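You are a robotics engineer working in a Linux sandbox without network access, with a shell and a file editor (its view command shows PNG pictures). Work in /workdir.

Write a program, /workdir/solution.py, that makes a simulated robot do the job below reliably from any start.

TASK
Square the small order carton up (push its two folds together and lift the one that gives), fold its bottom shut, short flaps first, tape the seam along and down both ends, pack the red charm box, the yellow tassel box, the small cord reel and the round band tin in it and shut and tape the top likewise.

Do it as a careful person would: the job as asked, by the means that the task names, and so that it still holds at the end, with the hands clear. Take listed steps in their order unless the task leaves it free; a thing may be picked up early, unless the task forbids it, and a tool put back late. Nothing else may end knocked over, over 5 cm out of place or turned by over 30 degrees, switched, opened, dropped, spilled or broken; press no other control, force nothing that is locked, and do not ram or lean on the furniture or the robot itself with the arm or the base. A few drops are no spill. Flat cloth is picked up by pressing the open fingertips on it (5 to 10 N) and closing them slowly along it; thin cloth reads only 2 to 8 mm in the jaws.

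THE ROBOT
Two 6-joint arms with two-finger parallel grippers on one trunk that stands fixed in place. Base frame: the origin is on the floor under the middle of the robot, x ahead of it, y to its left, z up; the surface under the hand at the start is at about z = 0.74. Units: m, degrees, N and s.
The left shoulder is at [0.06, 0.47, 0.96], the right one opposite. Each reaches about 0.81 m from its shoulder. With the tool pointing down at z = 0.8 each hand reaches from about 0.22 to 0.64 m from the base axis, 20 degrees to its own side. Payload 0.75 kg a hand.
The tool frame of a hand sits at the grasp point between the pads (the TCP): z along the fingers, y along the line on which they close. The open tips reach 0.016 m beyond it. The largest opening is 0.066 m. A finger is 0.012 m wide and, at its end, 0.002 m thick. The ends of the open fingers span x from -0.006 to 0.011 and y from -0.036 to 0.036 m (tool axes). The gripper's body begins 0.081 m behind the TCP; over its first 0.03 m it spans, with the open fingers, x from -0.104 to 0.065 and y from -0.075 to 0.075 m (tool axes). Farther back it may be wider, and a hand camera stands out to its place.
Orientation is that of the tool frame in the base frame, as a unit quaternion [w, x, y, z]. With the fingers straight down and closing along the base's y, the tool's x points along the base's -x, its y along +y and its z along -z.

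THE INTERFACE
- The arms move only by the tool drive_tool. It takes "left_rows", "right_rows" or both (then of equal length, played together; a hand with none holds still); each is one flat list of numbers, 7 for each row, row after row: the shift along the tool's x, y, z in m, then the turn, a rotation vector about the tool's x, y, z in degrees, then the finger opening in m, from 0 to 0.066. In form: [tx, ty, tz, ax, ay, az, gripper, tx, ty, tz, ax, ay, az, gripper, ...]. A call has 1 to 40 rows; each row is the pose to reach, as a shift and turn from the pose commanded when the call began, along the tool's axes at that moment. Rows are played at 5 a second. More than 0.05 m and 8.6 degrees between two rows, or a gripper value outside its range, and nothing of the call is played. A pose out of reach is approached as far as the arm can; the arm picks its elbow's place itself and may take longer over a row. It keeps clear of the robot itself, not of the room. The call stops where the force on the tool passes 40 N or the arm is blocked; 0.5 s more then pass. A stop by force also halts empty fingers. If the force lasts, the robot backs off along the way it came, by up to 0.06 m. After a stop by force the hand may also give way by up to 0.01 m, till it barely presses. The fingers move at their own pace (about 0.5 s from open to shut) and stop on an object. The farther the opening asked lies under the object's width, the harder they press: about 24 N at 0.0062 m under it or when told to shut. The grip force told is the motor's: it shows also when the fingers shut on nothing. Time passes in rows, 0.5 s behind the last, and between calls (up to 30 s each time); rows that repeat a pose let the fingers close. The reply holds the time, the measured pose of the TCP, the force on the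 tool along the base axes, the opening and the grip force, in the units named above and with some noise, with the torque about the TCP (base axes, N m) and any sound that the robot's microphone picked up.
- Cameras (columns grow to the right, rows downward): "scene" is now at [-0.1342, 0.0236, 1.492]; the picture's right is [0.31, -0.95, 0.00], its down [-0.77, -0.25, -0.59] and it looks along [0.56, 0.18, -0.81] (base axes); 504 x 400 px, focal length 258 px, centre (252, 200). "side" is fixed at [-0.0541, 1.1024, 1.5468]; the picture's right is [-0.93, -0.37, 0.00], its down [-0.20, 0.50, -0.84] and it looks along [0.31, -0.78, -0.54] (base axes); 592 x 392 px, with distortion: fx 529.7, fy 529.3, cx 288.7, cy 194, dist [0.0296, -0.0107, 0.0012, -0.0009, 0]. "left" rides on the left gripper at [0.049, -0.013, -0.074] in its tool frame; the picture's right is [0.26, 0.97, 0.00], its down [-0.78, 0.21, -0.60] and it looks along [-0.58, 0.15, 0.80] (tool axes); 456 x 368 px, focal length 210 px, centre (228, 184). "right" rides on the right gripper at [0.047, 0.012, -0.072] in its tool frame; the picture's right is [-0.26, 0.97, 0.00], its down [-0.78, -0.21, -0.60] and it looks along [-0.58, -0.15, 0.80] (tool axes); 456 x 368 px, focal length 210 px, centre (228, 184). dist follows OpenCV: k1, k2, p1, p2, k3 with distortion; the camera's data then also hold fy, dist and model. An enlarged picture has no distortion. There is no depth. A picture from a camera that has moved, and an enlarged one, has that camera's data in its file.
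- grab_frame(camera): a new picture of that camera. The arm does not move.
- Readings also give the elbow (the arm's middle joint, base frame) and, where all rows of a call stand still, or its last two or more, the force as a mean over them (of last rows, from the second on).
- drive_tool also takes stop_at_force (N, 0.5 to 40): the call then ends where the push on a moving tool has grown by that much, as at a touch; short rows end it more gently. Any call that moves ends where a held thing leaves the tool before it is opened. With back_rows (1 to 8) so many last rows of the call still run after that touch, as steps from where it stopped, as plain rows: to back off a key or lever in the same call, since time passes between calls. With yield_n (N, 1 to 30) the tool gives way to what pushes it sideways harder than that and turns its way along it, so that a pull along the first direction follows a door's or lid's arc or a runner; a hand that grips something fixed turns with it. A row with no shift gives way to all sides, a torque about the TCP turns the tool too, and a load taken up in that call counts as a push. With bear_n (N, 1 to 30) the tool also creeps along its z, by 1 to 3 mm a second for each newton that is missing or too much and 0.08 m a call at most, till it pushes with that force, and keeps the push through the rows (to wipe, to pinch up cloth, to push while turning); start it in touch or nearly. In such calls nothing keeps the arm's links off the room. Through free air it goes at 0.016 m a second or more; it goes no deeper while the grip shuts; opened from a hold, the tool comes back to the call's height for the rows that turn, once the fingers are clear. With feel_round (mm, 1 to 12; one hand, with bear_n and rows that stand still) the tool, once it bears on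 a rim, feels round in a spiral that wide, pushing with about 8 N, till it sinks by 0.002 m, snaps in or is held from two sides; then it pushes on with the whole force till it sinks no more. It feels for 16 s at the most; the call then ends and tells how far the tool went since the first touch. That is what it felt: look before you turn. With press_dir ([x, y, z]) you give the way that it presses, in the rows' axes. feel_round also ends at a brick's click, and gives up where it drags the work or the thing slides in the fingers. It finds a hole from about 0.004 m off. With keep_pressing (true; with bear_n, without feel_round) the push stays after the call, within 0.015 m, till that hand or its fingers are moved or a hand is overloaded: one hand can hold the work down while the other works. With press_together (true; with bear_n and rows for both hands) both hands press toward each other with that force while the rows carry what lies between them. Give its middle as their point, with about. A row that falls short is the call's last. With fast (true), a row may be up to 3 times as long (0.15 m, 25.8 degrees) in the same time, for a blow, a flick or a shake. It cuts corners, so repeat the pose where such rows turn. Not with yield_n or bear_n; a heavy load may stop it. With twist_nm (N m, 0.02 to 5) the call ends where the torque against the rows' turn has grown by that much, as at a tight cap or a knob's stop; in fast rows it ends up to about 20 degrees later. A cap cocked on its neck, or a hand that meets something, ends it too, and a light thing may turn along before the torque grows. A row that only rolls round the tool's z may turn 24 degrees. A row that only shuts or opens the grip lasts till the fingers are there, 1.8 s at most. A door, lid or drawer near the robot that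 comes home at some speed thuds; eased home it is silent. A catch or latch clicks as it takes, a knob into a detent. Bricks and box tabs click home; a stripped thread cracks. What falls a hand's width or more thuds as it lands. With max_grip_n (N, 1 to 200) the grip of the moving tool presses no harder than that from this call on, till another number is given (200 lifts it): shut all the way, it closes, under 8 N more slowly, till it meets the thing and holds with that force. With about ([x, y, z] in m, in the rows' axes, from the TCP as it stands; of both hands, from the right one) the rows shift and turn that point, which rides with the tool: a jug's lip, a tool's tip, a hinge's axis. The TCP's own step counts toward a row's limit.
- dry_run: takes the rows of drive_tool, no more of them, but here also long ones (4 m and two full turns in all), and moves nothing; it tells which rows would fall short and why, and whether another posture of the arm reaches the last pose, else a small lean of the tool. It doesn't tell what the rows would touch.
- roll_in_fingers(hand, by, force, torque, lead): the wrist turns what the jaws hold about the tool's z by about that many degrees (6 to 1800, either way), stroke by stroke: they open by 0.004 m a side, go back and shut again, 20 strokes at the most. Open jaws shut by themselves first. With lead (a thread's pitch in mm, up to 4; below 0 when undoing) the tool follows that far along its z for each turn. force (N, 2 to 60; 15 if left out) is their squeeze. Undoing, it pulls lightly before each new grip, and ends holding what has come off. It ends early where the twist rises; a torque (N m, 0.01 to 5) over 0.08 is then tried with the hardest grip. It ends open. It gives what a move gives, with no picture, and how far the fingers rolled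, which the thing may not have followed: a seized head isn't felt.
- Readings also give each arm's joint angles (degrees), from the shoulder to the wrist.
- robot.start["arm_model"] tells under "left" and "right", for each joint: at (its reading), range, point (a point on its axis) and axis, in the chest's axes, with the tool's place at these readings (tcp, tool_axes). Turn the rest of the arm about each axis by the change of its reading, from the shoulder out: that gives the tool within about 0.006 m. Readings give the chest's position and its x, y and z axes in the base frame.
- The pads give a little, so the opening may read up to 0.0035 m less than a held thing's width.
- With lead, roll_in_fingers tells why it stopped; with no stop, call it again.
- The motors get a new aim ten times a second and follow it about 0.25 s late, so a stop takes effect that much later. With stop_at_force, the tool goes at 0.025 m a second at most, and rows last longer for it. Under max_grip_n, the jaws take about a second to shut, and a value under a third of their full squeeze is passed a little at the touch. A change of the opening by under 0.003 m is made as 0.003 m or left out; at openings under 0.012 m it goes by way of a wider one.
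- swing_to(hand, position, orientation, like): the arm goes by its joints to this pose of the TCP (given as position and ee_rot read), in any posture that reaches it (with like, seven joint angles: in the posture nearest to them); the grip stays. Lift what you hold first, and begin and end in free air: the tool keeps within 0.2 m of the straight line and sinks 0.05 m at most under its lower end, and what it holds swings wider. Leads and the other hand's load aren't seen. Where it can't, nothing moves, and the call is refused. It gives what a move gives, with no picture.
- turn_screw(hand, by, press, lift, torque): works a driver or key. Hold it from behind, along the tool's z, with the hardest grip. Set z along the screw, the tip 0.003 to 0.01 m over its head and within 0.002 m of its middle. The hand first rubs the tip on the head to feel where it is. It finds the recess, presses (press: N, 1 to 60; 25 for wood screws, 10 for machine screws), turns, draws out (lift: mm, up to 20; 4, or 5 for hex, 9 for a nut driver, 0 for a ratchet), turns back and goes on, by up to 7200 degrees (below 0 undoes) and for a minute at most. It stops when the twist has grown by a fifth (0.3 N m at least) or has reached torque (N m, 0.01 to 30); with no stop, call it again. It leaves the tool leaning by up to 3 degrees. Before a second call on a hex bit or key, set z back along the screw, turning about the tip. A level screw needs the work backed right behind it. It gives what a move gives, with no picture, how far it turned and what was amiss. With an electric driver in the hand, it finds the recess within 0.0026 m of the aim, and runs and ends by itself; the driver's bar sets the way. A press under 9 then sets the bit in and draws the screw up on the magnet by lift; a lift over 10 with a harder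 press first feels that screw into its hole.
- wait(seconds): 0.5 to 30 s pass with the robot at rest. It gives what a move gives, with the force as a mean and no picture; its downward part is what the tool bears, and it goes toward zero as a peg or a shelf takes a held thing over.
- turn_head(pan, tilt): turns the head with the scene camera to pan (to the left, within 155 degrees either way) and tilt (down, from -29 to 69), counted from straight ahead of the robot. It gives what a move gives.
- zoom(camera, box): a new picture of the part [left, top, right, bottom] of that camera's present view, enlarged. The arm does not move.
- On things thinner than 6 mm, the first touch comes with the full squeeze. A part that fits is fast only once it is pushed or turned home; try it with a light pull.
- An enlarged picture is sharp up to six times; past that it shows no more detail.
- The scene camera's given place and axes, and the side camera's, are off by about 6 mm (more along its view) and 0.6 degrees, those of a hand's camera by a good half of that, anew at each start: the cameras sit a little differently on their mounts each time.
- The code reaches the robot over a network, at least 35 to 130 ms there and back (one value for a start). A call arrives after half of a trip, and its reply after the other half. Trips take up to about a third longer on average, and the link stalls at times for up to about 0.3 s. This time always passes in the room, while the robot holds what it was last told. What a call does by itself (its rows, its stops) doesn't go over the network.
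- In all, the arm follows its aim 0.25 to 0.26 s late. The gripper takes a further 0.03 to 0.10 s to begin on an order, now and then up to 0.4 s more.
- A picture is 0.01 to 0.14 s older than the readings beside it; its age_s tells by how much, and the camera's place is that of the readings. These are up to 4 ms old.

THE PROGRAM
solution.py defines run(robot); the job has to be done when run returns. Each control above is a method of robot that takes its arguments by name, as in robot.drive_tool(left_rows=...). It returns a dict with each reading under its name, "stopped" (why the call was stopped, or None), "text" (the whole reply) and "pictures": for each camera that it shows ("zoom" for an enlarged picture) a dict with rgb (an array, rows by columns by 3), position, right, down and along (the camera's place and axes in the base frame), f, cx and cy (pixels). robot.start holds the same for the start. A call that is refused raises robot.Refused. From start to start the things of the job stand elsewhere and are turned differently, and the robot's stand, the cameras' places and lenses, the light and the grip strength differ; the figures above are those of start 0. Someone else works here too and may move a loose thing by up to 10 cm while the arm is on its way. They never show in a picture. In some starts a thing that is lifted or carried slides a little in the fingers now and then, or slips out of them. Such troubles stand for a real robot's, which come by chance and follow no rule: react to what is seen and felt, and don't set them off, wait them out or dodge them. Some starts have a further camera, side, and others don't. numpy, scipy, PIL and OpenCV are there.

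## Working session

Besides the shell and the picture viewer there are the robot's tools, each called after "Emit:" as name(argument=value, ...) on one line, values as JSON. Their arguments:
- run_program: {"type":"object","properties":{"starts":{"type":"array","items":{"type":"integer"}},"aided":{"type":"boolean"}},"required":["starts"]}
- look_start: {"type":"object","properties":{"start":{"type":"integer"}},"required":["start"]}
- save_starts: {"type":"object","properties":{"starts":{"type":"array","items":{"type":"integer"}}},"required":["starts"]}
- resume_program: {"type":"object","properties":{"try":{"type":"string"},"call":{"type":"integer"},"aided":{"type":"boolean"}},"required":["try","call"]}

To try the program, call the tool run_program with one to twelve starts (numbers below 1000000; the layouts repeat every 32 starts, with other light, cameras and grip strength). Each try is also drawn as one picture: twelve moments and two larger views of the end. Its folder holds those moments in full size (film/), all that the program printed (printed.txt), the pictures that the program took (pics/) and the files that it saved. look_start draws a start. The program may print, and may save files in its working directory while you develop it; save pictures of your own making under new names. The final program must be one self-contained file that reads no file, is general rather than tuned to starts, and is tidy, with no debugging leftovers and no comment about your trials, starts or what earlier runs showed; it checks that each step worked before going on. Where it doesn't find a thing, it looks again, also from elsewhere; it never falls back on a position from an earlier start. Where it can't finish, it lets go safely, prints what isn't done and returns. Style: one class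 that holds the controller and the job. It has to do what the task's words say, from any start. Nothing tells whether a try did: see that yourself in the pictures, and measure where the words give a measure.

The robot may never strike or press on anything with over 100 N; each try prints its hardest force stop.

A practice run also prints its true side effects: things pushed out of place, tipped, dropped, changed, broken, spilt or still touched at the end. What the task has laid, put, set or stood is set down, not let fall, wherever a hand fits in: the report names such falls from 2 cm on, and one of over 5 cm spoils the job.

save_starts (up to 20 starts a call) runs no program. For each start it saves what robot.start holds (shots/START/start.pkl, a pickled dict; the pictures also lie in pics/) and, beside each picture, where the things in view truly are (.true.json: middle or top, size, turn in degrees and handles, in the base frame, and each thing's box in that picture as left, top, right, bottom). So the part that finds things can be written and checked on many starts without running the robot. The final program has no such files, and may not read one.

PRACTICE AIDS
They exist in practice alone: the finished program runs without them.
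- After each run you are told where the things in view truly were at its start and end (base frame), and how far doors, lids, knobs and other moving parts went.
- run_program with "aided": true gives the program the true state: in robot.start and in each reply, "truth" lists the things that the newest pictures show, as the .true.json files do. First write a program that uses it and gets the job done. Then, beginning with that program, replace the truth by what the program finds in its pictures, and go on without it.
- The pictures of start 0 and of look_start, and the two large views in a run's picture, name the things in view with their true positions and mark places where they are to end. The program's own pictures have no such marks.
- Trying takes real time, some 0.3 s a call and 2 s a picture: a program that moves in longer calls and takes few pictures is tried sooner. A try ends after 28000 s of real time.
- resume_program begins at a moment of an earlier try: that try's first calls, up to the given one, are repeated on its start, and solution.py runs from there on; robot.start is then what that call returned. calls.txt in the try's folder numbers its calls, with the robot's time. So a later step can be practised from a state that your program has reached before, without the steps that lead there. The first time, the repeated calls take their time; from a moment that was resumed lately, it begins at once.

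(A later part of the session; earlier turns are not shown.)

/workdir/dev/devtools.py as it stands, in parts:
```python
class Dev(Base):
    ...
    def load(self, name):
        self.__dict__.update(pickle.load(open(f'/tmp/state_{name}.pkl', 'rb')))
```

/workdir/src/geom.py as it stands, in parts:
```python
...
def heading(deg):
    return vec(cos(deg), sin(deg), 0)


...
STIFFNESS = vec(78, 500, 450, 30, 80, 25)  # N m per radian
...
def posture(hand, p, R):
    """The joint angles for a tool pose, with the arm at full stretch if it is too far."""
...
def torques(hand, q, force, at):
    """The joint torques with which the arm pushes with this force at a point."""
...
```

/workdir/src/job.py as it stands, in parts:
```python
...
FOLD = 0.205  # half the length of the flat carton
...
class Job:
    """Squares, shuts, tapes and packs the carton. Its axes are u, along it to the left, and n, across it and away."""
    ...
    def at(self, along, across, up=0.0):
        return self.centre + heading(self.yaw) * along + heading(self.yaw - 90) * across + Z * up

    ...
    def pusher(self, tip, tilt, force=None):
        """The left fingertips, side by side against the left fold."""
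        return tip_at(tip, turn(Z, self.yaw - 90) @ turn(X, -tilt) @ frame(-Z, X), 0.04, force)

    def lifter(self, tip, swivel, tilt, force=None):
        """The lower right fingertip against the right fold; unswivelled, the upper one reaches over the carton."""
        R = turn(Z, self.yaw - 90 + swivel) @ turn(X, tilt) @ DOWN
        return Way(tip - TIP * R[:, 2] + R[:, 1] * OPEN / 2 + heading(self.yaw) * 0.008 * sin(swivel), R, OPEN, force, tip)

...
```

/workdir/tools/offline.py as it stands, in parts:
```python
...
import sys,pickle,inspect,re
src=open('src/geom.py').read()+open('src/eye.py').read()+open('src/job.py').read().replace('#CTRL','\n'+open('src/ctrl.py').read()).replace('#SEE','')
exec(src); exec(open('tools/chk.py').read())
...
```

```bash
cd /workdir && cat src/see.py && cat dev/aided.py
```

```text
    # ---------------------------------------------------------------- looking

    def picture(self, camera, box=None):
        """A new picture with its colours sorted, and with what the robot itself hides."""
        reply = self.call('zoom', camera=camera, box=box) if box else self.call('grab_frame', camera=camera)
        raw = reply['pictures']['zoom' if box else camera]
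        view = {key: np.asarray(raw[key]) for key in ('rgb', 'position', 'right', 'down', 'along', 'f', 'cx', 'cy')}
        view = {**remounted(view, self.mount[camera]), **colours(view['rgb'])}
        hidden = silhouette(view, [PLATFORM] if camera == 'scene' else self.fingers(camera))
        for hand in set(HANDS) - {camera}:
            centres, radii = arm_shape(hand, self.joints(hand), hand_shape(self.gap[hand]))
            hidden |= discs(view, centres[0], radii + 0.012)
        return {**view, 'clear': hidden == 0}

    def fingers(self, hand):
        (p, R), half = self.pose(hand), self.width(hand) / 2
        wedge = np.vstack([cuboid((-0.007, half - 0.001, TIP), (0.007, half + 0.003, TIP)), cuboid((-0.028, half - 0.001, -0.05), (0.028, half + 0.035, -0.05))])
        return [p + wedge * (1, side, 1) @ R.T for side in (-1, 1)]

    def face(self, pan=0, tilt=50):
        self.call('turn_head', pan=pan, tilt=tilt)
        self.scene = self.picture('scene')

    def look(self, point, reach):
        """An enlarged picture of the scene that reaches so far to both sides of a point."""
        size = vec(*self.scene['clear'].shape[::-1])
        half = size * min(0.5, reach * self.scene['f'] / ((point - self.scene['position']) @ self.scene['along']) / size[0])
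        middle = np.clip(project(self.scene, point), half, size - half)
        return self.picture('scene', [round(float(c)) for c in (*(middle - half), *(middle + half))])

    def foreground(self, view):
        """The pixels of a view that don't lie before the brown and orange things in the background."""
        first, mask = self.backdrop
        scale = view['f'] / first['f']
        shift = vec((scale, 0, view['cx'] - scale * first['cx']), (0, scale, view['cy'] - scale * first['cy']))
        return cv2.warpAffine(mask, shift, view['clear'].shape[::-1]) == 0

    def survey(self):
        self.park(*HANDS)
        self.face()
        view = self.look(vec(0.46, -0.03, TABLE), 0.65)
        patches = blobs(view['kraft'], 11)
        if not patches:
            raise Trouble('the carton is not to be seen')
        self.centre, self.yaw = footprint(view, patches[0], TABLE)[:2]
        self.calibrate_head()
        view = self.look(vec(0.46, -0.03, TABLE), 0.65)
        own = cv2.dilate(silhouette(view, placed(carton('lying', FLAT), *self.centre[:2], self.yaw)), np.ones((5, 5)))
        self.backdrop = view, cv2.dilate(np.uint8(~view['grey'] & (own == 0)), np.ones((3, 3)))
        white = unproject(view, np.vstack([patch for patch in blobs(view['white']) if len(patch) > 2500] or [(0, 0)]), TABLE)
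        white = white[np.abs(white[:, 1] - self.centre[1]) < 0.3]
        if len(white):
            foot = white[white[:, 0] < white[:, 0].min() + 0.12]
            self.leaflet = block((foot[:, 0].min() + 0.015, foot[:, 1].min() - 0.02, 0.7), (1.0, foot[:, 1].max() + 0.02, 1.05))
        for patch in blobs(view['blue']):
            floor = unproject(view, patch, TABLE)
            if floor[:, 0].min() < 0.24:
                self.edge = floor[np.abs(floor[:, 1]) < 0.4, 0].max(initial=self.edge)
        for name in SIZE:
            self.find(name)
        self.wall = self.things[GUN][0][1] - 0.24
        for hand in HANDS:
            self.calibrate_hand(hand)

    def calibrate_head(self):
        """Finds the flat carton, and the error of the scene camera's mount from how the carton seems to shift as the head turns."""
        corners, sightings = cuboid((-0.2, -0.13, 0.75), (0.2, 0.13, 0.75))[::2], []
        for pan, tilt in ((35, 55), (-35, 55), (0, 69), (0, 32), (0, 50)):
            self.face(pan, tilt)
            view = self.look(self.centre, 0.3)
            slots = [np.mean([np.min(sample(view, 'light', self.at(along, across, 0.012) + np.outer(np.linspace(-0.02, 0.02, 40), heading(self.yaw))))
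                              for across in (-0.11, -0.09, -0.07, 0.07, 0.09, 0.11)]) for along in (0.035, -0.035)]
            self.yaw = wrap(self.yaw - 90 + 180 * (slots[1] < slots[0] and not sightings)) + 90
            (*pose, scale), doubt = match(view, view['kraft'] - 1.0 * (view['clear'] & ~view['kraft']),
                                          lambda x, y, yaw, scale: placed(carton('lying', FLAT) * (scale, scale, 1), x, y, yaw),
                                          (*self.centre[:2], self.yaw, 1), (0.01, 0.01, 3, 0.02))
            if doubt < 0.1:
                self.centre, self.yaw = vec(*pose[:2], TABLE), pose[2]
                sightings.append((view, project(view, placed([corners * (scale, scale, 1)], *pose)[0])))
        if len(sightings) < 3:
            raise Trouble('the flat carton is not to be made out')
        usual = vec(0.005, 0.005, 0.008, 0.6, 0.6, 0.6)

        def misfit(x):
            off = [unproject(remounted(view, x[3:] * usual), pixels, 0.75) - placed([corners], *x[:3])[0] for view, pixels in sightings]
            return np.append(np.ravel(off) / 0.001, x[3:])

        x = least_squares(misfit, [*self.centre[:2], self.yaw, *np.zeros(6)]).x
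        self.centre, self.yaw, self.mount['scene'] = vec(*x[:2], TABLE), x[2], self.mount['scene'] + x[3:] * usual

    def calibrate_hand(self, hand):
        """Corrects the place of a hand's camera by where it sees the fingertips, with the carton behind them."""
        spot = self.at(0.08 * SIDE[hand] * np.sign(sin(self.yaw)), 0)
        outward = azimuth(spot - shoulder(hand))
        self.travel(hand, tip_at(spot + 0.08 * Z - 0.07 * heading(outward), aim(outward, 15, 180), OPEN))
        view, (p, R), offsets = self.picture(hand), self.pose(hand), []
        pixels = np.vstack(blobs(~view['kraft'] & (view['light'] < np.median(view['light'][view['kraft']]) - 0.5)) or [(0, 0)])
        for side in (-1, 1):
            corner = p + R @ (0.006, side * self.width(hand) / 2, TIP)
            expected, beyond = project(view, np.array([corner, corner + R @ (0.001, -0.001 * side, 0.001)]))
            near = pixels[np.linalg.norm(pixels - expected, axis=1) < 35]
            if len(near):
                offsets.append((expected - near[np.argmax(near @ (beyond - expected))]) * ((corner - view['position']) @ view['along']) / view['f'])
        self.note('tips', np.array(offsets) * 1000)
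        if len(offsets) == 2 and norm(offsets[0] - offsets[1]) < 0.008:
            self.mount[hand][:2] += np.mean(offsets, 0)
        self.park(hand)

    def sight_carton(self, guesses=None):
        """Fits the carton to a new picture, from each guess (yaw, skew); returns whether it looks as expected."""
        view, (near, far, short) = self.look(self.centre, 0.33), self.flaps
        evidence = (view['kraft'] & self.foreground(view)) - 1.0 * ((view['grey'] | view['blue']) & view['clear'])
        flex = 3.0 if self.stance in RIM else 0.3
        fits = [match(view, evidence, lambda x, y, yaw, *angles: placed(carton(self.stance, *angles, short), x, y, yaw),
                      (*self.centre[:2], yaw, skew, near, far), (0.02, 0.02, 5, 0.3 if skew < 8 or self.stance == 'top' else 2 if short else 7, flex, flex), 40)
                for yaw, skew in guesses or [(self.yaw, 90 if short else self.skew)]]
        (x, y, yaw, *angles), doubt = min(fits, key=lambda fit: fit[1])
        self.note('fit', doubt, angles)
        if doubt < 0.08:
            self.centre, self.yaw, self.skew = vec(x, y, self.centre[2]), yaw, angles[0]
        return doubt < 0.08

    def find_carton(self):
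        """Finds the carton, if need be with the hands out of the way."""
        if not self.sight_carton():
            self.park(*self.free_hands())
            skews = (90,) if self.stance in RIM else (FLAT, 22, 85)
            if not self.sight_carton([(self.yaw + turned, skew) for turned in (0, -30, 30) for skew in skews]):
                raise Trouble('the carton does not stand as it should')

    def fit_thing(self, name, view, guesses):
        """Fits a thing to a view from each guess (x, y, yaw); takes the best fit if it is good."""
        own = binary_fill_holes(np.any([view[tint] for tint in TINT[name]], 0))
        evidence = own - 1.0 * (view['clear'] & ~own & ~view['kraft'])
        fits = [match(view, evidence, lambda x, y, yaw, up: placed([solid + up * Z for solid in SHAPE[name]], x, y, yaw),
                      (*guess, 0), (0.02, 0.02, 15, 0.002), 8) for guess in guesses]
        (x, y, yaw, _), doubt = min(fits, key=lambda fit: fit[1], default=(np.zeros(4), 1))
        self.note('fit', name, doubt)
        if doubt < 0.2:
            self.things[name] = vec(x, y, TABLE + SIZE[name][2] / 2), wrap(yaw)
        return doubt < 0.2

    def sight(self, name, hand=None):
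        """Looks at a thing where it was last seen, with a hand's camera or from close up with the head's."""
        middle, yaw = self.things[name]
        return self.fit_thing(name, self.picture(hand) if hand else self.look(middle, 0.08 + SIZE[name][0] / 2), [(*middle[:2], yaw)])

    def search(self, name):
        """Looks for a thing all over the table."""
        view, guesses = self.look(vec(0.46, -0.03, TABLE), 0.65), []
        for patch in blobs(binary_fill_holes(view[TINT[name][0]])):
            middle, yaw, length, _ = footprint(view, patch, TABLE + SIZE[name][2] * 0.8)
            if 0.03 < length < 0.2 and (0.255 if name == TIN else 0.2) < middle[0] < 0.8:
                guesses += [(*(middle - turn(Z, yaw) @ ROLL)[:2], yaw) for yaw in range(0, 360, 45)] if name == GUN else [(*middle[:2], yaw)]
        return self.fit_thing(name, view, guesses) and self.sight(name)

    def find(self, name):
        """Finds a thing on the table, if need be with the hands out of the way and the head turned elsewhere."""
        if name in self.things and self.sight(name) or self.search(name):
            return
        self.park(*self.free_hands())
        found = False
        for pan in (0, -30, 30):
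            if not found:
                self.face(pan)
                found = self.search(name)
        self.face()
        if not found:
            raise Trouble(f'the {name} is not to be found')

    def find_roller(self):
        """Measures where the roller of the held gun truly is."""
        p, R = self.pose('right')
        G = R @ GUN_TOOL.T
        roller = p - G @ GUN_TCP
        view = self.look(roller + 0.07 * Z, 0.17)
        own = binary_fill_holes(~view['grey'] & ~view['blue'])
        evidence = (own & self.foreground(view)) - 1.0 * (view['clear'] & ~own & ~view['white'])

        def shape(*x):
            turned = G @ Rotation.from_rotvec(x[3:], degrees=True).as_matrix()
            return [(solid - ROLLER - GUN_LEVEL * Z) @ turned.T + roller + G @ x[:3] for solid in SHAPE[GUN]]

        x, doubt = match(view, evidence, shape, np.zeros(6), (0.005, 0.009, 0.009, 2.5, 2.5, 2.5), 40)
        ray = unit(roller - view['position']) @ G
        shift = x[:3] - ray * (ray @ x[:3])  # one picture tells too little of the distance
        self.note('roller', shift * 1000, x[3:], doubt)
        if doubt > 0.2 or norm(shift) > 0.04:
            raise Trouble('the tape gun does not lie in the hand as it should')
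        self.gun_tcp = GUN_TCP - shift

import time, pickle, json, os, traceback
LAY = pickle.load(open('/workdir/dev/layouts.pkl', 'rb')); BACK = pickle.load(open('/workdir/dev/back.pkl', 'rb'))
def _f(v, k=1000): return ','.join('%.0f' % (x * k) for x in np.ravel(v))

def small(v):
    if isinstance(v, tuple): return small(v[0]), v[1]
    return {k: x for k, x in v.items() if k in ('position', 'right', 'down', 'along', 'f', 'cx', 'cy', 'clear')}

MAXTR = 3
class Dev(Job):
    def __init__(self, robot):
        self.calls = 0; self.T = {}; self.seen = {}; self.out = open('log.txt', 'w', buffering=1); self.sounds = []
        super().__init__(robot); self.take(robot.start)
    def say(self, *a): print(*a, file=self.out)
    def take(self, r):
        self.seen = {t['name'].replace('small order carton ', ''): t for t in r.get('truth') or []}; self.T.update(self.seen)
    def call(self, name, **kw):
        r = super().call(name, **kw); self.calls += 1
        if r.get('pictures'): self.take(r)
        for l in r['text'].split('\n'):
            if 'heard' in l: self.sounds.append(l.split('heard:')[-1].strip()[:30])
            elif name == 'drive_tool' and not r.get('stopped') and not l.startswith(('t:', 'left_', 'right_', 'chest', 'head', 'left joints', 'right joints', 'stops so far')): self.say('   TEXT', self.calls, l[:130])
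        if r.get('stopped'):
            self.say('   STOP', self.calls, str(r['stopped'])[8:100].replace('the force on the tool passed its limit', 'limit').split('(the r')[0].split(';')[0], *[h[0] + _f(self.pose(h)[0] - self.goal[h].p) + ' F' + _f(self.force(h), 1) for h in HANDS if h in str(r['stopped'])[:40]])
            if 'limit' in str(r['stopped']):
                self.hard = getattr(self, 'hard', 0) + 1
        return r
    def peek(self, P=None, half=.3):
        p = self.scene; d = (self.centre if P is None else vec(*P)) - p['position']; z = d @ p['along']
        u, v = p['cx'] + p['f'] * (d @ p['right']) / z, p['cy'] + p['f'] * (d @ p['down']) / z
        h = min(half * p['f'] / z, 252); k = 400 / 504; u = np.clip(u, h, 504 - h); v = np.clip(v, h * k, 400 - h * k)
        return self.call('zoom', camera='scene', box=[int(round(x)) for x in (u - h, v - h * k, u + h, v + h * k)])['pictures']['zoom']
    def true_carton(self):
        T = self.T
        if self.stance == 'lying' and self.skew < 8:
            a, b = vec(*T['left wall']['centre']), vec(*T['back wall']['centre'])
            return vec(*((.17 * a + .24 * b) / .41)[:2], TABLE), azimuth(a - b)
        if 'small order carton' not in self.seen: self.say('   no front wall'); return self.centre, self.yaw
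        f = T['small order carton']; yaw = self.yaw + wrap(f['yaw'] - self.yaw, 180)
        if self.stance == 'lying': return vec(*f['centre'][:2], TABLE), yaw
        return vec(*f['centre'][:2], RIM[self.stance]) + heading(yaw - 90) * .085 * (1 if self.stance == 'bottom' else -1), yaw
    def state(self):
        s = ''
        if 'left wall' in self.seen: s += 'wall%.0f' % self.seen['left wall']['now']
        if self.stance in RIM:
            for n, t in self.seen.items():
                if n.endswith(self.stance + ' flap'):
                    d = vec(*t['pivot']) - self.centre; a, b = d @ heading(self.yaw), d @ heading(self.yaw - 90)
                    s += ' ' + ({'left': 'L', 'right': 'R'}.get(n.split()[0]) or ('F' if b > 0 else 'N')) + '%.0f' % t['now']
        if 'left wall' in self.seen and 'right wall' in self.seen and self.skew > 8:
            dz = self.seen['left wall']['centre'][2] - self.seen['right wall']['centre'][2]
            if abs(dz) > .004: s += ' pitch%.0f' % (dz * 1000)
        f = self.seen.get('small order carton')
        if f and self.skew > 8:
            c, yaw = self.true_carton(); d = c - self.centre
            s += ' d(%s) yaw%.0f z%.0f t%s' % (_f([d @ heading(self.yaw), d @ heading(self.yaw - 90)]), yaw, f['centre'][2] * 1000, f.get('tilt'))
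        return s
    def note(self, tag, *a):
        if tag == 'trouble': self.say('!TROUBLE', a[0][:90]); self.tr = getattr(self, 'tr', 0) + 1
        if tag == 'trouble' and self.tr > MAXTR: self.note('end'); raise RuntimeError('dev stop')
        if tag == 'trouble': return
        if tag == 'fit': self.last = a; return
        if tag in ('tips', 'roller', 'taped'): return self.say('  ', tag, *[str(np.round(x, 2 if np.ndim(x) == 0 else 0).tolist()).replace(' ', '').replace('.0,', ',').replace('.0]', ']') for x in a])
        self.peek(self.things[a[0]][0] if a and isinstance(a[0], str) and a[0] in self.things else None)
        s = f'[{self.calls}|{self.now["t"]:.0f}] {tag} ' + ' '.join(x.split()[-2] if isinstance(x, str) else str(np.round(x, 3).tolist()).replace(' ', '') for x in a) + ':'
        for h in HANDS:
            if norm(self.goal[h].p - vec(0.33, 0.4 * SIDE[h], 1.12)) > .01: s += f' {h[0].upper()} e({_f(self.pose(h)[0] - self.goal[h].p)}) F({_f(self.force(h), 1)}) g{self.width(h) * 1000:.0f}'
        if a and isinstance(a[0], str) and a[0] in self.seen:
            t = self.seen[a[0]]; h = 'left' if 'box' in a[0] else 'right'; s += f' item-tcp({_f((vec(*t["centre"]) - self.pose(h)[0]) @ self.pose(h)[1])}) t{t.get("tilt")}'
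        elif a and isinstance(a[0], str) and a[0] == GUN: s += ' gunyaw%.0f/%s tool%.0f' % (self.things[GUN][1], self.T.get('red tape gun', {}).get('yaw'), wrap(azimuth(self.goal['right'].R[:, 1]) + 90, 180))
        elif tag == 'roll':
            t = self.seen.get('red tape gun'); p, R = self.pose('right'); G = R @ GUN_TOOL.T; r = p - G @ self.gun_tcp - self.centre; A = np.array([heading(self.yaw), heading(self.yaw - 90), Z])
            s = f'[{self.calls}] roll {_f(a[0])} read({_f(A @ r)}) F({_f(A @ self.force("right"), 1)}) g{self.width("right") * 1000:.1f}' + (f' gun({_f((vec(*t["centre"]) - (p - G @ (GUN_TCP + ROLLER))) @ G)}) t{t["tilt"]}/{np.degrees(np.arccos(G[2, 2])):.0f}' if t else '') + ' | ' + self.state()
        else: s += ' | ' + self.state()
        if tag in ('clamped', '.') and self.stance != 'top' and self.gap['right'] < .01:
            u = unit(self.tip('left') - self.tip('right')); y = self.pose('left')[1][:, 1]; A = np.array([u, y, np.cross(y, u)])
            for h in HANDS:
                if h + ' wall' in self.seen: s += ' %s<%s>' % (h[0], _f(A @ (self.tip(h) - self.seen[h + ' wall']['centre'])))
        self.say(s, *dict.fromkeys(self.sounds)); self.sounds = []
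    def route(self, hand, start, end, *a):
        chain = super().route(hand, start, end, *a)
        if chain and len(chain) > 2 and self.held[hand]: self.say('   route', *[_f(q, 1) for q in chain])
        return chain
    fine = False
    def both(self, ways, **kw):
        if not self.fine or len(ways) < 2: return super().both(ways, **kw)
        for w in ways: super().both([w], **kw); self.note('.')
    def sight_carton(self, *a):
        old = self.centre, self.yaw; ok = super().sight_carton(*a); new = self.centre, self.yaw
        s = ''
        if self.seen:
            try:
                c, yaw = self.true_carton(); d = new[0] - c
                if self.stance == 'lying' and self.skew > 8: d -= heading(yaw) * -.0865 * cos(self.seen['left wall']['now'])
                s = 'E(%s,%.0f)' % (_f([d @ heading(yaw), d @ heading(yaw - 90)]), wrap(new[1] - yaw))
                self.centre, self.yaw = old; s += ' ' + self.state(); self.centre, self.yaw = new
            except KeyError: pass
        self.say(f'[{self.calls}]   carton', ('' if ok else 'BAD') + '%.0f%%' % (100 * self.last[0]), s, '|', np.round(self.last[1]).astype(int).tolist()); return ok
    def fit_thing(self, name, view, guesses):
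        ok = super().fit_thing(name, view, guesses); t = self.seen.get('red ' + name if name == GUN else name)
        self.say(f'[{self.calls}]   thing', name.split()[-2][:3], ('' if ok else 'BAD') + '%.0f%%' % (100 * self.last[1]), 'E(%s,%.0f)' % (_f((self.things[name][0] - t['centre'])[:2]), wrap(self.things[name][1] - t['yaw'], 180) * (SIZE[name][0] > .06)) if t and ok else ''); return ok
    def calibrate_head(self):
        super().calibrate_head()
        try: c, yaw = self.true_carton(); self.say('   head', _f(self.centre - c), '%.1f' % wrap(self.yaw - yaw))
        except KeyError: pass
    def survey(self):
        super().survey(); self.say('   edge %.2f wall %.2f' % (self.edge, self.wall))
    def find_roller(self):
        try: super().find_roller()
        finally: self.roller_truth()
    def roller_truth(self):
        t = self.seen.get('red tape gun'); p, R = self.pose('right'); G = R @ GUN_TOOL.T
        if t: self.say('   gun centre off', _f((vec(*t['centre']) - (p - G @ (GUN_TCP + ROLLER))) @ G))
    def inside(self):
        self.peek(half=.2); s = ''
        for n in (YELLOW, RED, TIN, REEL):
            if n not in self.things and n in self.seen:
                t = self.seen[n]; d = vec(*t['centre']) - self.centre
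                s += ' %s(%s) y%.0f t%s' % (n.split()[-2], _f([d @ heading(self.yaw), d @ heading(self.yaw - 90), d[2]]), wrap(t['yaw'] - self.yaw, 180), t.get('tilt'))
        self.say('   inside', s, self.state())
    def run(self):
        first, last = 0, LAST
        if self.robot.start['t'] > 0:
            first = RESUME[1]; self.__dict__.update(pickle.load(open(f'/workdir/runs/{RESUME[0]}/st{first}.pkl', 'rb'))); self.goal = {h: Way(*w) for h, w in self.goal.items()}; self.hard = self.tr = 0; self.sounds = []
        for i, (what, step) in list(enumerate(self.plan()))[first:last]:
            d = {k: v for k, v in self.__dict__.items() if k not in ('robot', 'now', 'out')}; d['goal'] = {h: tuple(w) for h, w in self.goal.items()}
            d.update({k: small(d[k]) for k in ('scene', 'backdrop') if k in d}); pickle.dump(d, open(f'st{i}.pkl', 'wb')); self.say(f'## {i} {what} @{self.calls}'); self.tr = 0
            try: self.attempt(step)
            except Exception as e:
                self.say('FAILED', repr(e), [f'{f.name}:{f.lineno}' for f in traceback.extract_tb(e.__traceback__)][1:]); return
            if what.startswith('pack'): self.inside()

def run(robot):
    Dev(robot).run()
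```

```bash
cd /workdir && sed -n 1,176p src/geom.py | grep -v '^$' | cut -c1-170 | head -150; cat tools/lg.py | head -20; ls runs | tail -8
```

```text
from collections import namedtuple
from contextlib import suppress
from functools import partial
import cv2
import numpy as np
from scipy.ndimage import binary_fill_holes
from scipy.optimize import least_squares, minimize
from scipy.spatial.transform import Rotation
HANDS = ('left', 'right')
SIDE = {'left': 1.0, 'right': -1.0}
OTHER = {'left': 'right', 'right': 'left'}
X, Y, Z = np.eye(3)
TABLE = 0.74
OPEN = 0.066
TIP = 0.016
def vec(*a):
    return np.array(a, float)
def norm(v):
    return float(np.linalg.norm(v))
def unit(v):
    return np.asarray(v, float) / norm(v)
def sin(deg):
    return np.sin(np.radians(deg))
def cos(deg):
    return np.cos(np.radians(deg))
def wrap(deg, period=360.0):
    return (deg + period / 2) % period - period / 2
def heading(deg):
    return vec(cos(deg), sin(deg), 0)
def azimuth(v):
    return float(np.degrees(np.arctan2(v[1], v[0])))
def turn(axis, deg):
    return Rotation.from_rotvec(unit(axis) * np.radians(deg)).as_matrix()
def rotvec(R):
    return np.degrees(Rotation.from_matrix(R).as_rotvec())
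def between(a, b, share):
    """The pose that lies this share of the way from pose a to pose b."""
    return a[0] + share * (b[0] - a[0]), a[1] @ Rotation.from_rotvec(share * np.radians(rotvec(a[1].T @ b[1]))).as_matrix()
def frame(z, y):
    """The tool orientation with the fingers along z, closing as nearly along y as possible."""
    z = unit(z)
    y = unit(y - z * (z @ y))
    return np.column_stack([np.cross(y, z), y, z])
def aim(az, tilt, roll=0.0):
    """A tool that points toward az, tilt degrees off straight down; unrolled, its camera is on top."""
    return frame(heading(az) * sin(tilt) - Z * cos(tilt), heading(az - 90)) @ turn(Z, roll)
# The arms: waist, shoulder, elbow, forearm roll, wrist pitch and wrist roll, in degrees.
UPPER, FORE, WRIST, CRANK = 0.3058, 0.3, 0.2, 11.3
LOWEST = vec(-170, -95, 28, -170, 12, -172)
HIGHEST = vec(170, 68, 165, 170, 120, 172)
STIFFNESS = vec(78, 500, 450, 30, 80, 25)  # N m per radian
DRAG = vec(0.06, 0.65, 0.44, 0.25, 0.26, 0.18)  # degrees by which friction holds each joint back
MOST_STRAIN = 0.05  # how far a command may lie beyond the hand before the arm counts as blocked
def shoulder(hand):
    return vec(0.06, 0.47 * SIDE[hand], 0.96)
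def links(hand, q):
    """Elbow, wrist, TCP and tool orientation for one posture or an array of them."""
    q = np.asarray(q, float)
    upper = Rotation.from_euler('ZY', np.stack([q[..., 0], q[..., 1] + CRANK], -1), degrees=True)
    fore = Rotation.from_euler('ZY', np.stack([q[..., 0], q[..., 1] + q[..., 2]], -1), degrees=True)
    R = (fore * Rotation.from_euler('ZYZ', q[..., 3:], degrees=True)).as_matrix()
    elbow = shoulder(hand) + UPPER * upper.as_matrix()[..., 2]
    wrist = elbow + FORE * fore.as_matrix()[..., 2]
    return elbow, wrist, wrist + WRIST * R[..., 2], R
def forward(hand, q):
    return links(hand, q)[2:]
def posture(hand, p, R):
    """The joint angles for a tool pose, with the arm at full stretch if it is too far."""
    w = p - WRIST * R[:, 2] - shoulder(hand)
    d = np.clip(norm(w), 0.05, UPPER + FORE - 1e-6)
    bend = np.degrees(np.arccos((d * d - UPPER ** 2 - FORE ** 2) / (2 * UPPER * FORE)))
    lean = np.degrees(np.arctan2(norm(w[:2]), w[2]) - np.arccos((UPPER ** 2 + d * d - FORE ** 2) / (2 * UPPER * d)))
    M = (turn(Z, azimuth(w)) @ turn(Y, lean + bend)).T @ R
    pitch = np.degrees(np.arccos(np.clip(M[2, 2], -1, 1)))
    return vec(azimuth(w), lean - CRANK, bend + CRANK, azimuth(M[:, 2]), pitch, azimuth(vec(-M[2, 0], M[2, 1])))
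def slack(q):
    """How many degrees a posture keeps from the nearest end of a joint's useful range."""
    return float(min((q - LOWEST).min(), (HIGHEST - q).min()))
def torques(hand, q, force, at):
    """The joint torques with which the arm pushes with this force at a point."""
    elbow, wrist, _, R = links(hand, q)
    across = heading(q[0] + 90)
    along = (wrist - elbow) / FORE
    axes = (Z, across, across, along, turn(along, q[3]) @ across, R[:, 2])
    points = (shoulder(hand), shoulder(hand), elbow, wrist, wrist, wrist)
    return vec(*[a @ np.cross(at - o, force) for a, o in zip(axes, points)])
def hand_shape(gap):
    """Balls (x, y, z, radius in the tool frame) that cover a hand."""
    balls = [(-0.082, 0, -0.108, 0.03), (-0.045, 0, -0.115, 0.02), (0.05, 0, -0.08, 0.018),
             (0, 0, -0.14, 0.038), (0, 0, -0.19, 0.038)]
    balls += [(0, y, -0.102, 0.026) for y in (-0.055, -0.02, 0.02, 0.055)]
    for s in (-1, 1):
        balls += [(0, s * (gap / 2 + y), z, r) for y, z, r in ((0, 0.012, 0.006), (0.006, -0.018, 0.011), (0.012, -0.055, 0.018))]
    return np.array(balls)
def arm_shape(hand, qs, balls):
    """Centres (postures x balls x 3) and radii of the balls that cover a hand and its arm."""
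    elbow, wrist, p, R = links(hand, np.atleast_2d(qs))
    forearm = [wrist + (elbow - wrist) * s for s in (0.17, 0.35, 0.55, 0.8, 1.1)]
    centres = np.concatenate([p[:, None] + np.einsum('nij,kj->nki', R, balls[:, :3]), np.stack(forearm, 1)], 1)
    return centres, np.concatenate([balls[:, 3], [0.038] * 4 + [0.06]])
def box_distance(points, box):
    """Signed distances from points to a box (centre, axes, half sizes)."""
    centre, axes, half = box
    d = np.abs((points - centre) @ axes) - half
    return np.linalg.norm(np.maximum(d, 0), axis=-1) + np.minimum(d.max(-1), 0)
def block(low, high):
    return (vec(*low) + high) / 2, np.eye(3), (vec(*high) - low) / 2
# A waypoint: the TCP, its orientation, the opening, and a force that is to be exerted at a point.
Way = namedtuple('Way', 'p R gap force at', defaults=(None, None, None))
# A thing in a hand: where the hand took it, and its middle and yaw there.
Held = namedtuple('Held', 'name way place')
def tip_at(tip, R, gap=None, force=None):
    """The waypoint that brings the middle of the fingertips to a point."""
    return Way(tip - TIP * R[:, 2], R, gap, force, tip)
def moved(way, shift):
    return Way(way.p + shift, way.R, way.gap)
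class Trouble(Exception):
    """A step of the job could not be done."""
"""lg.py [run] [from-step]: compact log"""
import sys,glob,re
N=sys.argv[1] if len(sys.argv)>1 and sys.argv[1]!='-' else sorted(glob.glob('/workdir/runs/*'))[-1].split('/')[-1].split('_')[0]
lo,hi=(int(sys.argv[2]) if len(sys.argv)>2 else 0),(int(sys.argv[3]) if len(sys.argv)>3 else 99)
for d in sorted(glob.glob(f'/workdir/runs/{N}*')):
    step=0; print(d.split('/')[-1])
    for l in open(d+'/log.txt').read().split('\n'):
        if l.startswith('##'): step=int(l.split()[1]); l='#'+l.split()[1]+l.split()[-1]
        if not lo<=step<=hi: continue
        l=re.sub(r' z(876|792|742) t(90|0)','',l); l=re.sub(r'\|\d+\]',']',l); l=re.sub(r' +',' ',l).replace('-0,','0,').replace('-0)','0)').replace(', ',',')
        if ' roll ' in l: l=re.sub(r' t\d+/\d+ \| .*yaw\d+','',l).replace(' g21.8','')
        if re.match(r'\[\d+\] (thing|carton) ',l) and 'BAD' not in l:
            e=re.search(r'E\(([^)]*)\)',l)
            if not e or max(abs(int(x)) for x in e[1].split(','))<=(5 if 'carton' in l else 12):
                if 'thing' in l: continue
                l=re.sub(r'E\([^)]*\) ','',l); l=re.sub(r' \| \[(\d+).*',r' s\1',l)
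        print(l[:190])
075_start7
076_start13
077_start13
078_start11
078_start13
078_start18
078_start4
078_start7
```

```bash
cd /workdir && python3 tools/lg.py 078_start18 2 2 | head -24; python3 tools/lg.py 078_start4 2 2 | head -22; python3 tools/lg.py 078_start13 2 2 | head -14
```

```text
078_start18
#2@117
[120] carton 1% wall2 s4
[124] touch 0.744: L e(0,0,0) F(-4,6,12) g39 R e(0,-1,-1) F(1,0,2) g66 | wall2
[126] touch 0.745: L e(0,0,0) F(-6,6,18) g40 R e(0,0,0) F(2,-1,4) g65 | wall2
[128] folds 0.215 -0.195 [0.744,0.745]: L e(-4,-11,0) F(-1,10,8) g41 R e(-14,26,2) F(2,-6,-1) g66 | wall2
[130] opened 22 0.0: L e(0,-16,1) F(0,4,14) g41 R e(-17,32,8) F(0,1,-1) g66 | wall2
!TROUBLE a fingertip slipped off its fold
[134] carton 1% s4
[139] aside cord [0.346,-0.3,0.759] [0.33,-0.31,0.759]: item-tcp(-3,84,382) t0
[150] at cord: R e(2,1,3) F(-1,-1,2) g66 item-tcp(4,-2,10) t0
[153] gripped cord: R e(4,2,3) F(-1,0,1) g53 item-tcp(5,-8,10) t0
[163] carton 1% wall2 s4
[168] touch 0.745: L e(0,0,0) F(-4,4,14) g42 R e(0,0,0) F(1,0,0) g66 | wall2
[170] touch 0.741: L e(0,0,0) F(-2,3,12) g41 R e(0,0,0) F(-3,-2,10) g66 | wall2
[172] folds 0.207 -0.217 [0.745,0.741]: L e(-1,-17,5) F(1,0,1) g41 R e(-1,7,0) F(-4,-17,24) g65 | wall2
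[174] opened 22 0.0: L e(0,-22,9) F(-2,0,4) g41 R e(-21,31,-11) F(0,0,-2) g66 | wall2
!TROUBLE a fingertip slipped off its fold
[178] carton 1% s4
[185] carton 1% wall2 s4
[190] touch 0.745: L e(0,0,0) F(-2,3,10) g41 R e(0,0,-1) F(0,0,0) g66 | wall2
[192] touch 0.741: L e(0,0,0) F(-1,2,10) g41 R e(0,0,0) F(-6,-3,14) g66 | wall2
[194] folds 0.206 -0.221 [0.745,0.741]: L e(-10,-20,3) F(-1,1,0) g41 R e(-1,3,0) F(-3,-16,24) g65 | wall2
[196] opened 22 0.0: L e(1,-4,0) F(-4,16,12) g41 R e(-10,0,-16) F(1,-11,-1) g66 | wall2
078_start4
#2@81
[84] carton 1% wall2 s4
[88] touch 0.745: L e(0,0,0) F(0,0,0) g40 R e(-1,0,-2) F(-1,0,1) g66 | wall2
[90] touch 0.741: L e(0,0,0) F(0,0,1) g40 R e(0,0,0) F(-4,-4,11) g66 | wall2
[92] folds 0.216 -0.199 [0.745,0.741]: L e(-6,-10,0) F(-1,7,1) g40 R e(-17,23,2) F(-1,-7,4) g66 | wall2
[94] opened 22 0.0: L e(0,0,0) F(2,10,6) g41 R e(2,-9,-13) F(2,-17,1) g66 | wall2
[96] opened 56 0.0: L e(-2,0,-1) F(1,5,2) g40 R e(39,-34,-8) F(5,-22,5) g66 | wall2
!TROUBLE a fingertip slipped off its fold
[100] carton 0% E(14,-12,-7) wall2 | [4,0,0]
[103] aside charm [0.311,0.365,0.758] [0.31,0.43,0.758]: item-tcp(17,-28,365) t0
[113] at charm: L e(1,0,3) F(-1,0,1) g66 item-tcp(3,1,12) t0
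[116] gripped charm: L e(3,-1,3) F(-1,1,1) g52 item-tcp(4,0,11) t0
[128] carton 1% wall2 s4
[132] touch 0.746: L e(0,0,0) F(0,0,1) g39 R e(-1,-1,1) F(0,0,0) g66 | wall2
[134] touch 0.742: L e(0,0,0) F(0,0,0) g39 R e(0,0,0) F(-2,-3,10) g66 | wall2
[136] folds 0.214 -0.199 [0.746,0.742]: L e(-6,-10,-2) F(-1,3,0) g39 R e(-28,25,1) F(-1,-4,1) g66 | wall2
[138] opened 22 0.0: L e(0,1,-2) F(-2,12,11) g40 R e(-11,-8,-25) F(0,-15,-9) g66 | wall7
[140] opened 56 0.0: L e(-2,-1,-3) F(0,0,0) g39 R e(-13,6,-4) F(0,-3,-1) g66 | wall2
[142] opened 70 -1.215: L e(0,5,-8) F(-2,4,6) g40 R e(-8,3,-2) F(1,2,-1) g66 | wall2
[144] opened 85 -0.858: L e(-1,6,-6) F(-1,2,7) g39 R e(-5,2,-3) F(-2,-2,0) g66 | wall2
[146] opened 85 -0.262: L e(-1,6,-6) F(0,1,7) g39 R e(-5,2,-2) F(-1,-1,0) g66 | wall2
078_start13
#2@105
[108] carton 2% wall2 s4
[111] touch 0.744: L e(0,0,0) F(-3,4,13) g39 R e(0,1,0) F(0,0,2) g66 | wall2
[113] touch 0.739: L e(0,0,0) F(-2,4,12) g39 R e(0,0,0) F(-3,-2,11) g66 | wall2
[115] folds 0.22 -0.21 [0.744,0.739]: L e(-1,-5,0) F(-3,14,10) g39 R e(-8,12,0) F(2,-10,6) g66 | wall2
[117] opened 22 0.0: L e(0,0,0) F(-8,22,24) g39 R e(-2,-1,-9) F(2,-13,1) g66 | wall22
[119] opened 56 0.0: L e(-5,-1,-7) F(2,4,-3) g39 R e(-2,-1,-6) F(-2,-6,2) g66 | wall55
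[121] opened 70 0.092: L e(-4,1,-10) F(-2,3,-1) g39 R e(-1,2,-5) F(4,-2,1) g66 | wall63
[123] opened 85 0.075: L e(-3,2,-9) F(-2,6,3) g39 R e(2,-3,-6) F(-2,-4,2) g66 | wall81
[125] opened 85 1.095: L e(-3,2,-9) F(-3,6,4) g39 R e(1,0,-5) F(0,-4,2) g66 | wall82
[127] opened 85 1.516: L e(-3,2,-9) F(-2,7,5) g39 R e(1,2,-6) F(-2,-5,1) g66 | wall83
[131] leaning : L e(-3,-1,-5) F(0,0,-1) g39 R e(3,-8,-3) F(-7,-11,20) g66 | wall135 d(2,12) yaw100
[134] carton 2% wall79 d(-1,8) yaw98 s78
```

```bash
cd /workdir; cat > /tmp/c.py <<'P'
exec(open('src/geom.py').read()); exec(open('src/eye.py').read()); exec(open('src/job.py').read().replace('#CTRL','\n'+open('src/ctrl.py').read()).replace('#SEE',''))
import pickle
L=pickle.load(open('dev/layouts.pkl','rb'))
j=Job.__new__(Job)
def comp(h,w,u):
    q=posture(h,w.p,w.R); t=torques(h,q,u,w.at); c=t*t/STIFFNESS*1000
    return '%.1f[%s]'%(c.sum(),' '.join('%.1f'%x for x in c[[0,3,4,5]]))
for k in (4,13,18,0,3,7,11):
    d=pickle.load(open(sorted(__import__('glob').glob(f'runs/07*_start{k}/st2.pkl'))[-1],'rb')) if __import__('glob').glob(f'runs/07*_start{k}/st2.pkl') else None
    if not d: continue
    j.centre,j.yaw=d['centre'],d['yaw']; u=heading(j.yaw); sw=max(-85,-7-j.yaw)
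    print(k,j.centre.round(2),round(j.yaw),'L',comp('left',j.pusher(j.at(FOLD,0),16),u),'R',*[comp('right',j.lifter(j.at(-FOLD,0,.02),s,22),u) for s in (sw,-45,0)], 'R40',comp('right',j.lifter(j.at(-FOLD,0,.02),0,40),u))
P
python3 /tmp/c.py; grep -h "opened 22" runs/07[0-8]*/log.txt | sed 's/g[0-9]*//g' | cut -c1-110 | tail -32
```

```text
4 [0.32 0.07 0.74] 97 L 0.9[0.5 0.1 0.0 0.0] R 2.3[1.3 0.1 0.5 0.0] 2.0[1.3 0.2 0.2 0.0] 2.0[1.3 0.4 0.0 0.0] R40 1.8[1.3 0.3 0.1 0.0]
13 [0.41 0.03 0.74] 101 L 1.3[0.8 0.2 0.0 0.0] R 3.2[2.4 0.4 0.3 0.0] 3.0[2.4 0.5 0.0 0.0] 3.3[2.4 0.8 0.0 0.0] R40 3.1[2.4 0.6 0.1 0.0]
18 [ 0.37 -0.04  0.74] 99 L 1.3[0.6 0.2 0.1 0.0] R 2.5[1.8 0.2 0.3 0.0] 2.2[1.8 0.3 0.0 0.0] 2.5[1.8 0.6 0.0 0.0] R40 2.4[1.8 0.4 0.2 0.0]
3 [ 0.48 -0.    0.74] 90 L 3.0[2.3 0.7 0.0 0.0] R 3.1[2.2 0.3 0.4 0.0] 2.8[2.2 0.4 0.1 0.0] 3.1[2.2 0.7 0.0 0.0] R40 2.8[2.2 0.5 0.1 0.0]
7 [ 0.41 -0.08  0.74] 106 L 1.3[0.5 0.1 0.3 0.0] R 3.0[2.6 0.4 0.0 0.0] 3.1[2.6 0.5 0.1 0.0] 3.4[2.6 0.8 0.0 0.0] R40 3.3[2.6 0.6 0.1 0.0]
11 [ 0.46 -0.08  0.74] 67 L 5.6[4.3 1.3 0.0 0.0] R 1.6[0.6 0.0 0.6 0.0] 1.6[0.6 0.0 0.5 0.0] 1.2[0.6 0.2 0.0 0.0] R40 1.2[0.6 0.1 0.2 0.0]
[97|106] opened 22: L e(-1,-1,-1) F(-2,16,5)  R e(-4,-1,-6) F(-0,-14,1)  | wall23
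[71|82] opened 22: L e(4,0,-1) F(-0,16,-1)  R e(-1,-1,-6) F(0,-15,1)  | wall23
[72|90] opened 22: L e(5,-1,-1) F(2,10,3)  R e(-4,-3,-7) F(-0,-16,1)  | wall22
[126|158] opened 22: L e(5,1,-1) F(0,11,2)  R e(-1,-1,-10) F(4,-14,1)  | wall22
[131|165] opened 22: L e(4,1,-1) F(-3,16,5)  R e(0,-0,-5) F(2,-14,1)  | wall23
[114|125] opened 22: L e(2,-2,-1) F(0,14,-0)  R e(-2,-1,-4) F(-1,-15,1)  | wall23
[71|81] opened 22: L e(-0,-1,-1) F(3,14,2)  R e(4,1,1) F(2,-12,2)  | wall25
[105|166] opened 22: L e(-2,-1,-2) F(3,15,3)  R e(-0,-2,-5) F(-2,-17,3)  | wall30
[119|134] opened 22 0.0: L e(3,-2,-0) F(-12,22,25)  R e(0,-4,-10) F(2,-14,1)  | wall22
[115|136] opened 22 0.0: L e(0,-0,0) F(-7,20,19)  R e(-2,-2,-6) F(1,-16,2)  | wall24
[71|80] opened 22 0.0: L e(3,-1,-0) F(-6,19,7)  R e(7,-0,2) F(1,-14,2)  | wall24
[89|104] opened 22 0.0: L e(4,3,1) F(3,9,3)  R e(-3,5,-7) F(-5,-11,0)  | wall22
[117|138] opened 22 0.0: L e(0,-0,-0) F(-8,22,24)  R e(-2,-1,-9) F(2,-13,1)  | wall22
[130|156] opened 22 0.0: L e(-0,-16,1) F(0,4,14)  R e(-17,32,8) F(-0,1,-1)  | wall2
[174|218] opened 22 0.0: L e(-0,-22,9) F(-2,0,4)  R e(-21,31,-11) F(0,-0,-2)  | wall2
[196|250] opened 22 0.0: L e(1,-4,0) F(-4,16,12)  R e(-10,-0,-16) F(1,-11,-1)  | wall2
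[94|117] opened 22 0.0: L e(0,0,-0) F(2,10,6)  R e(2,-9,-13) F(2,-17,1)  | wall2
[138|180] opened 22 0.0: L e(-0,1,-2) F(-2,12,11)  R e(-11,-8,-25) F(-0,-15,-9)  | wall7
[68|79] opened 22 0.0: L e(1,-1,-0) F(-10,23,22)  R e(0,1,-1) F(3,-14,2)  | wall25
```

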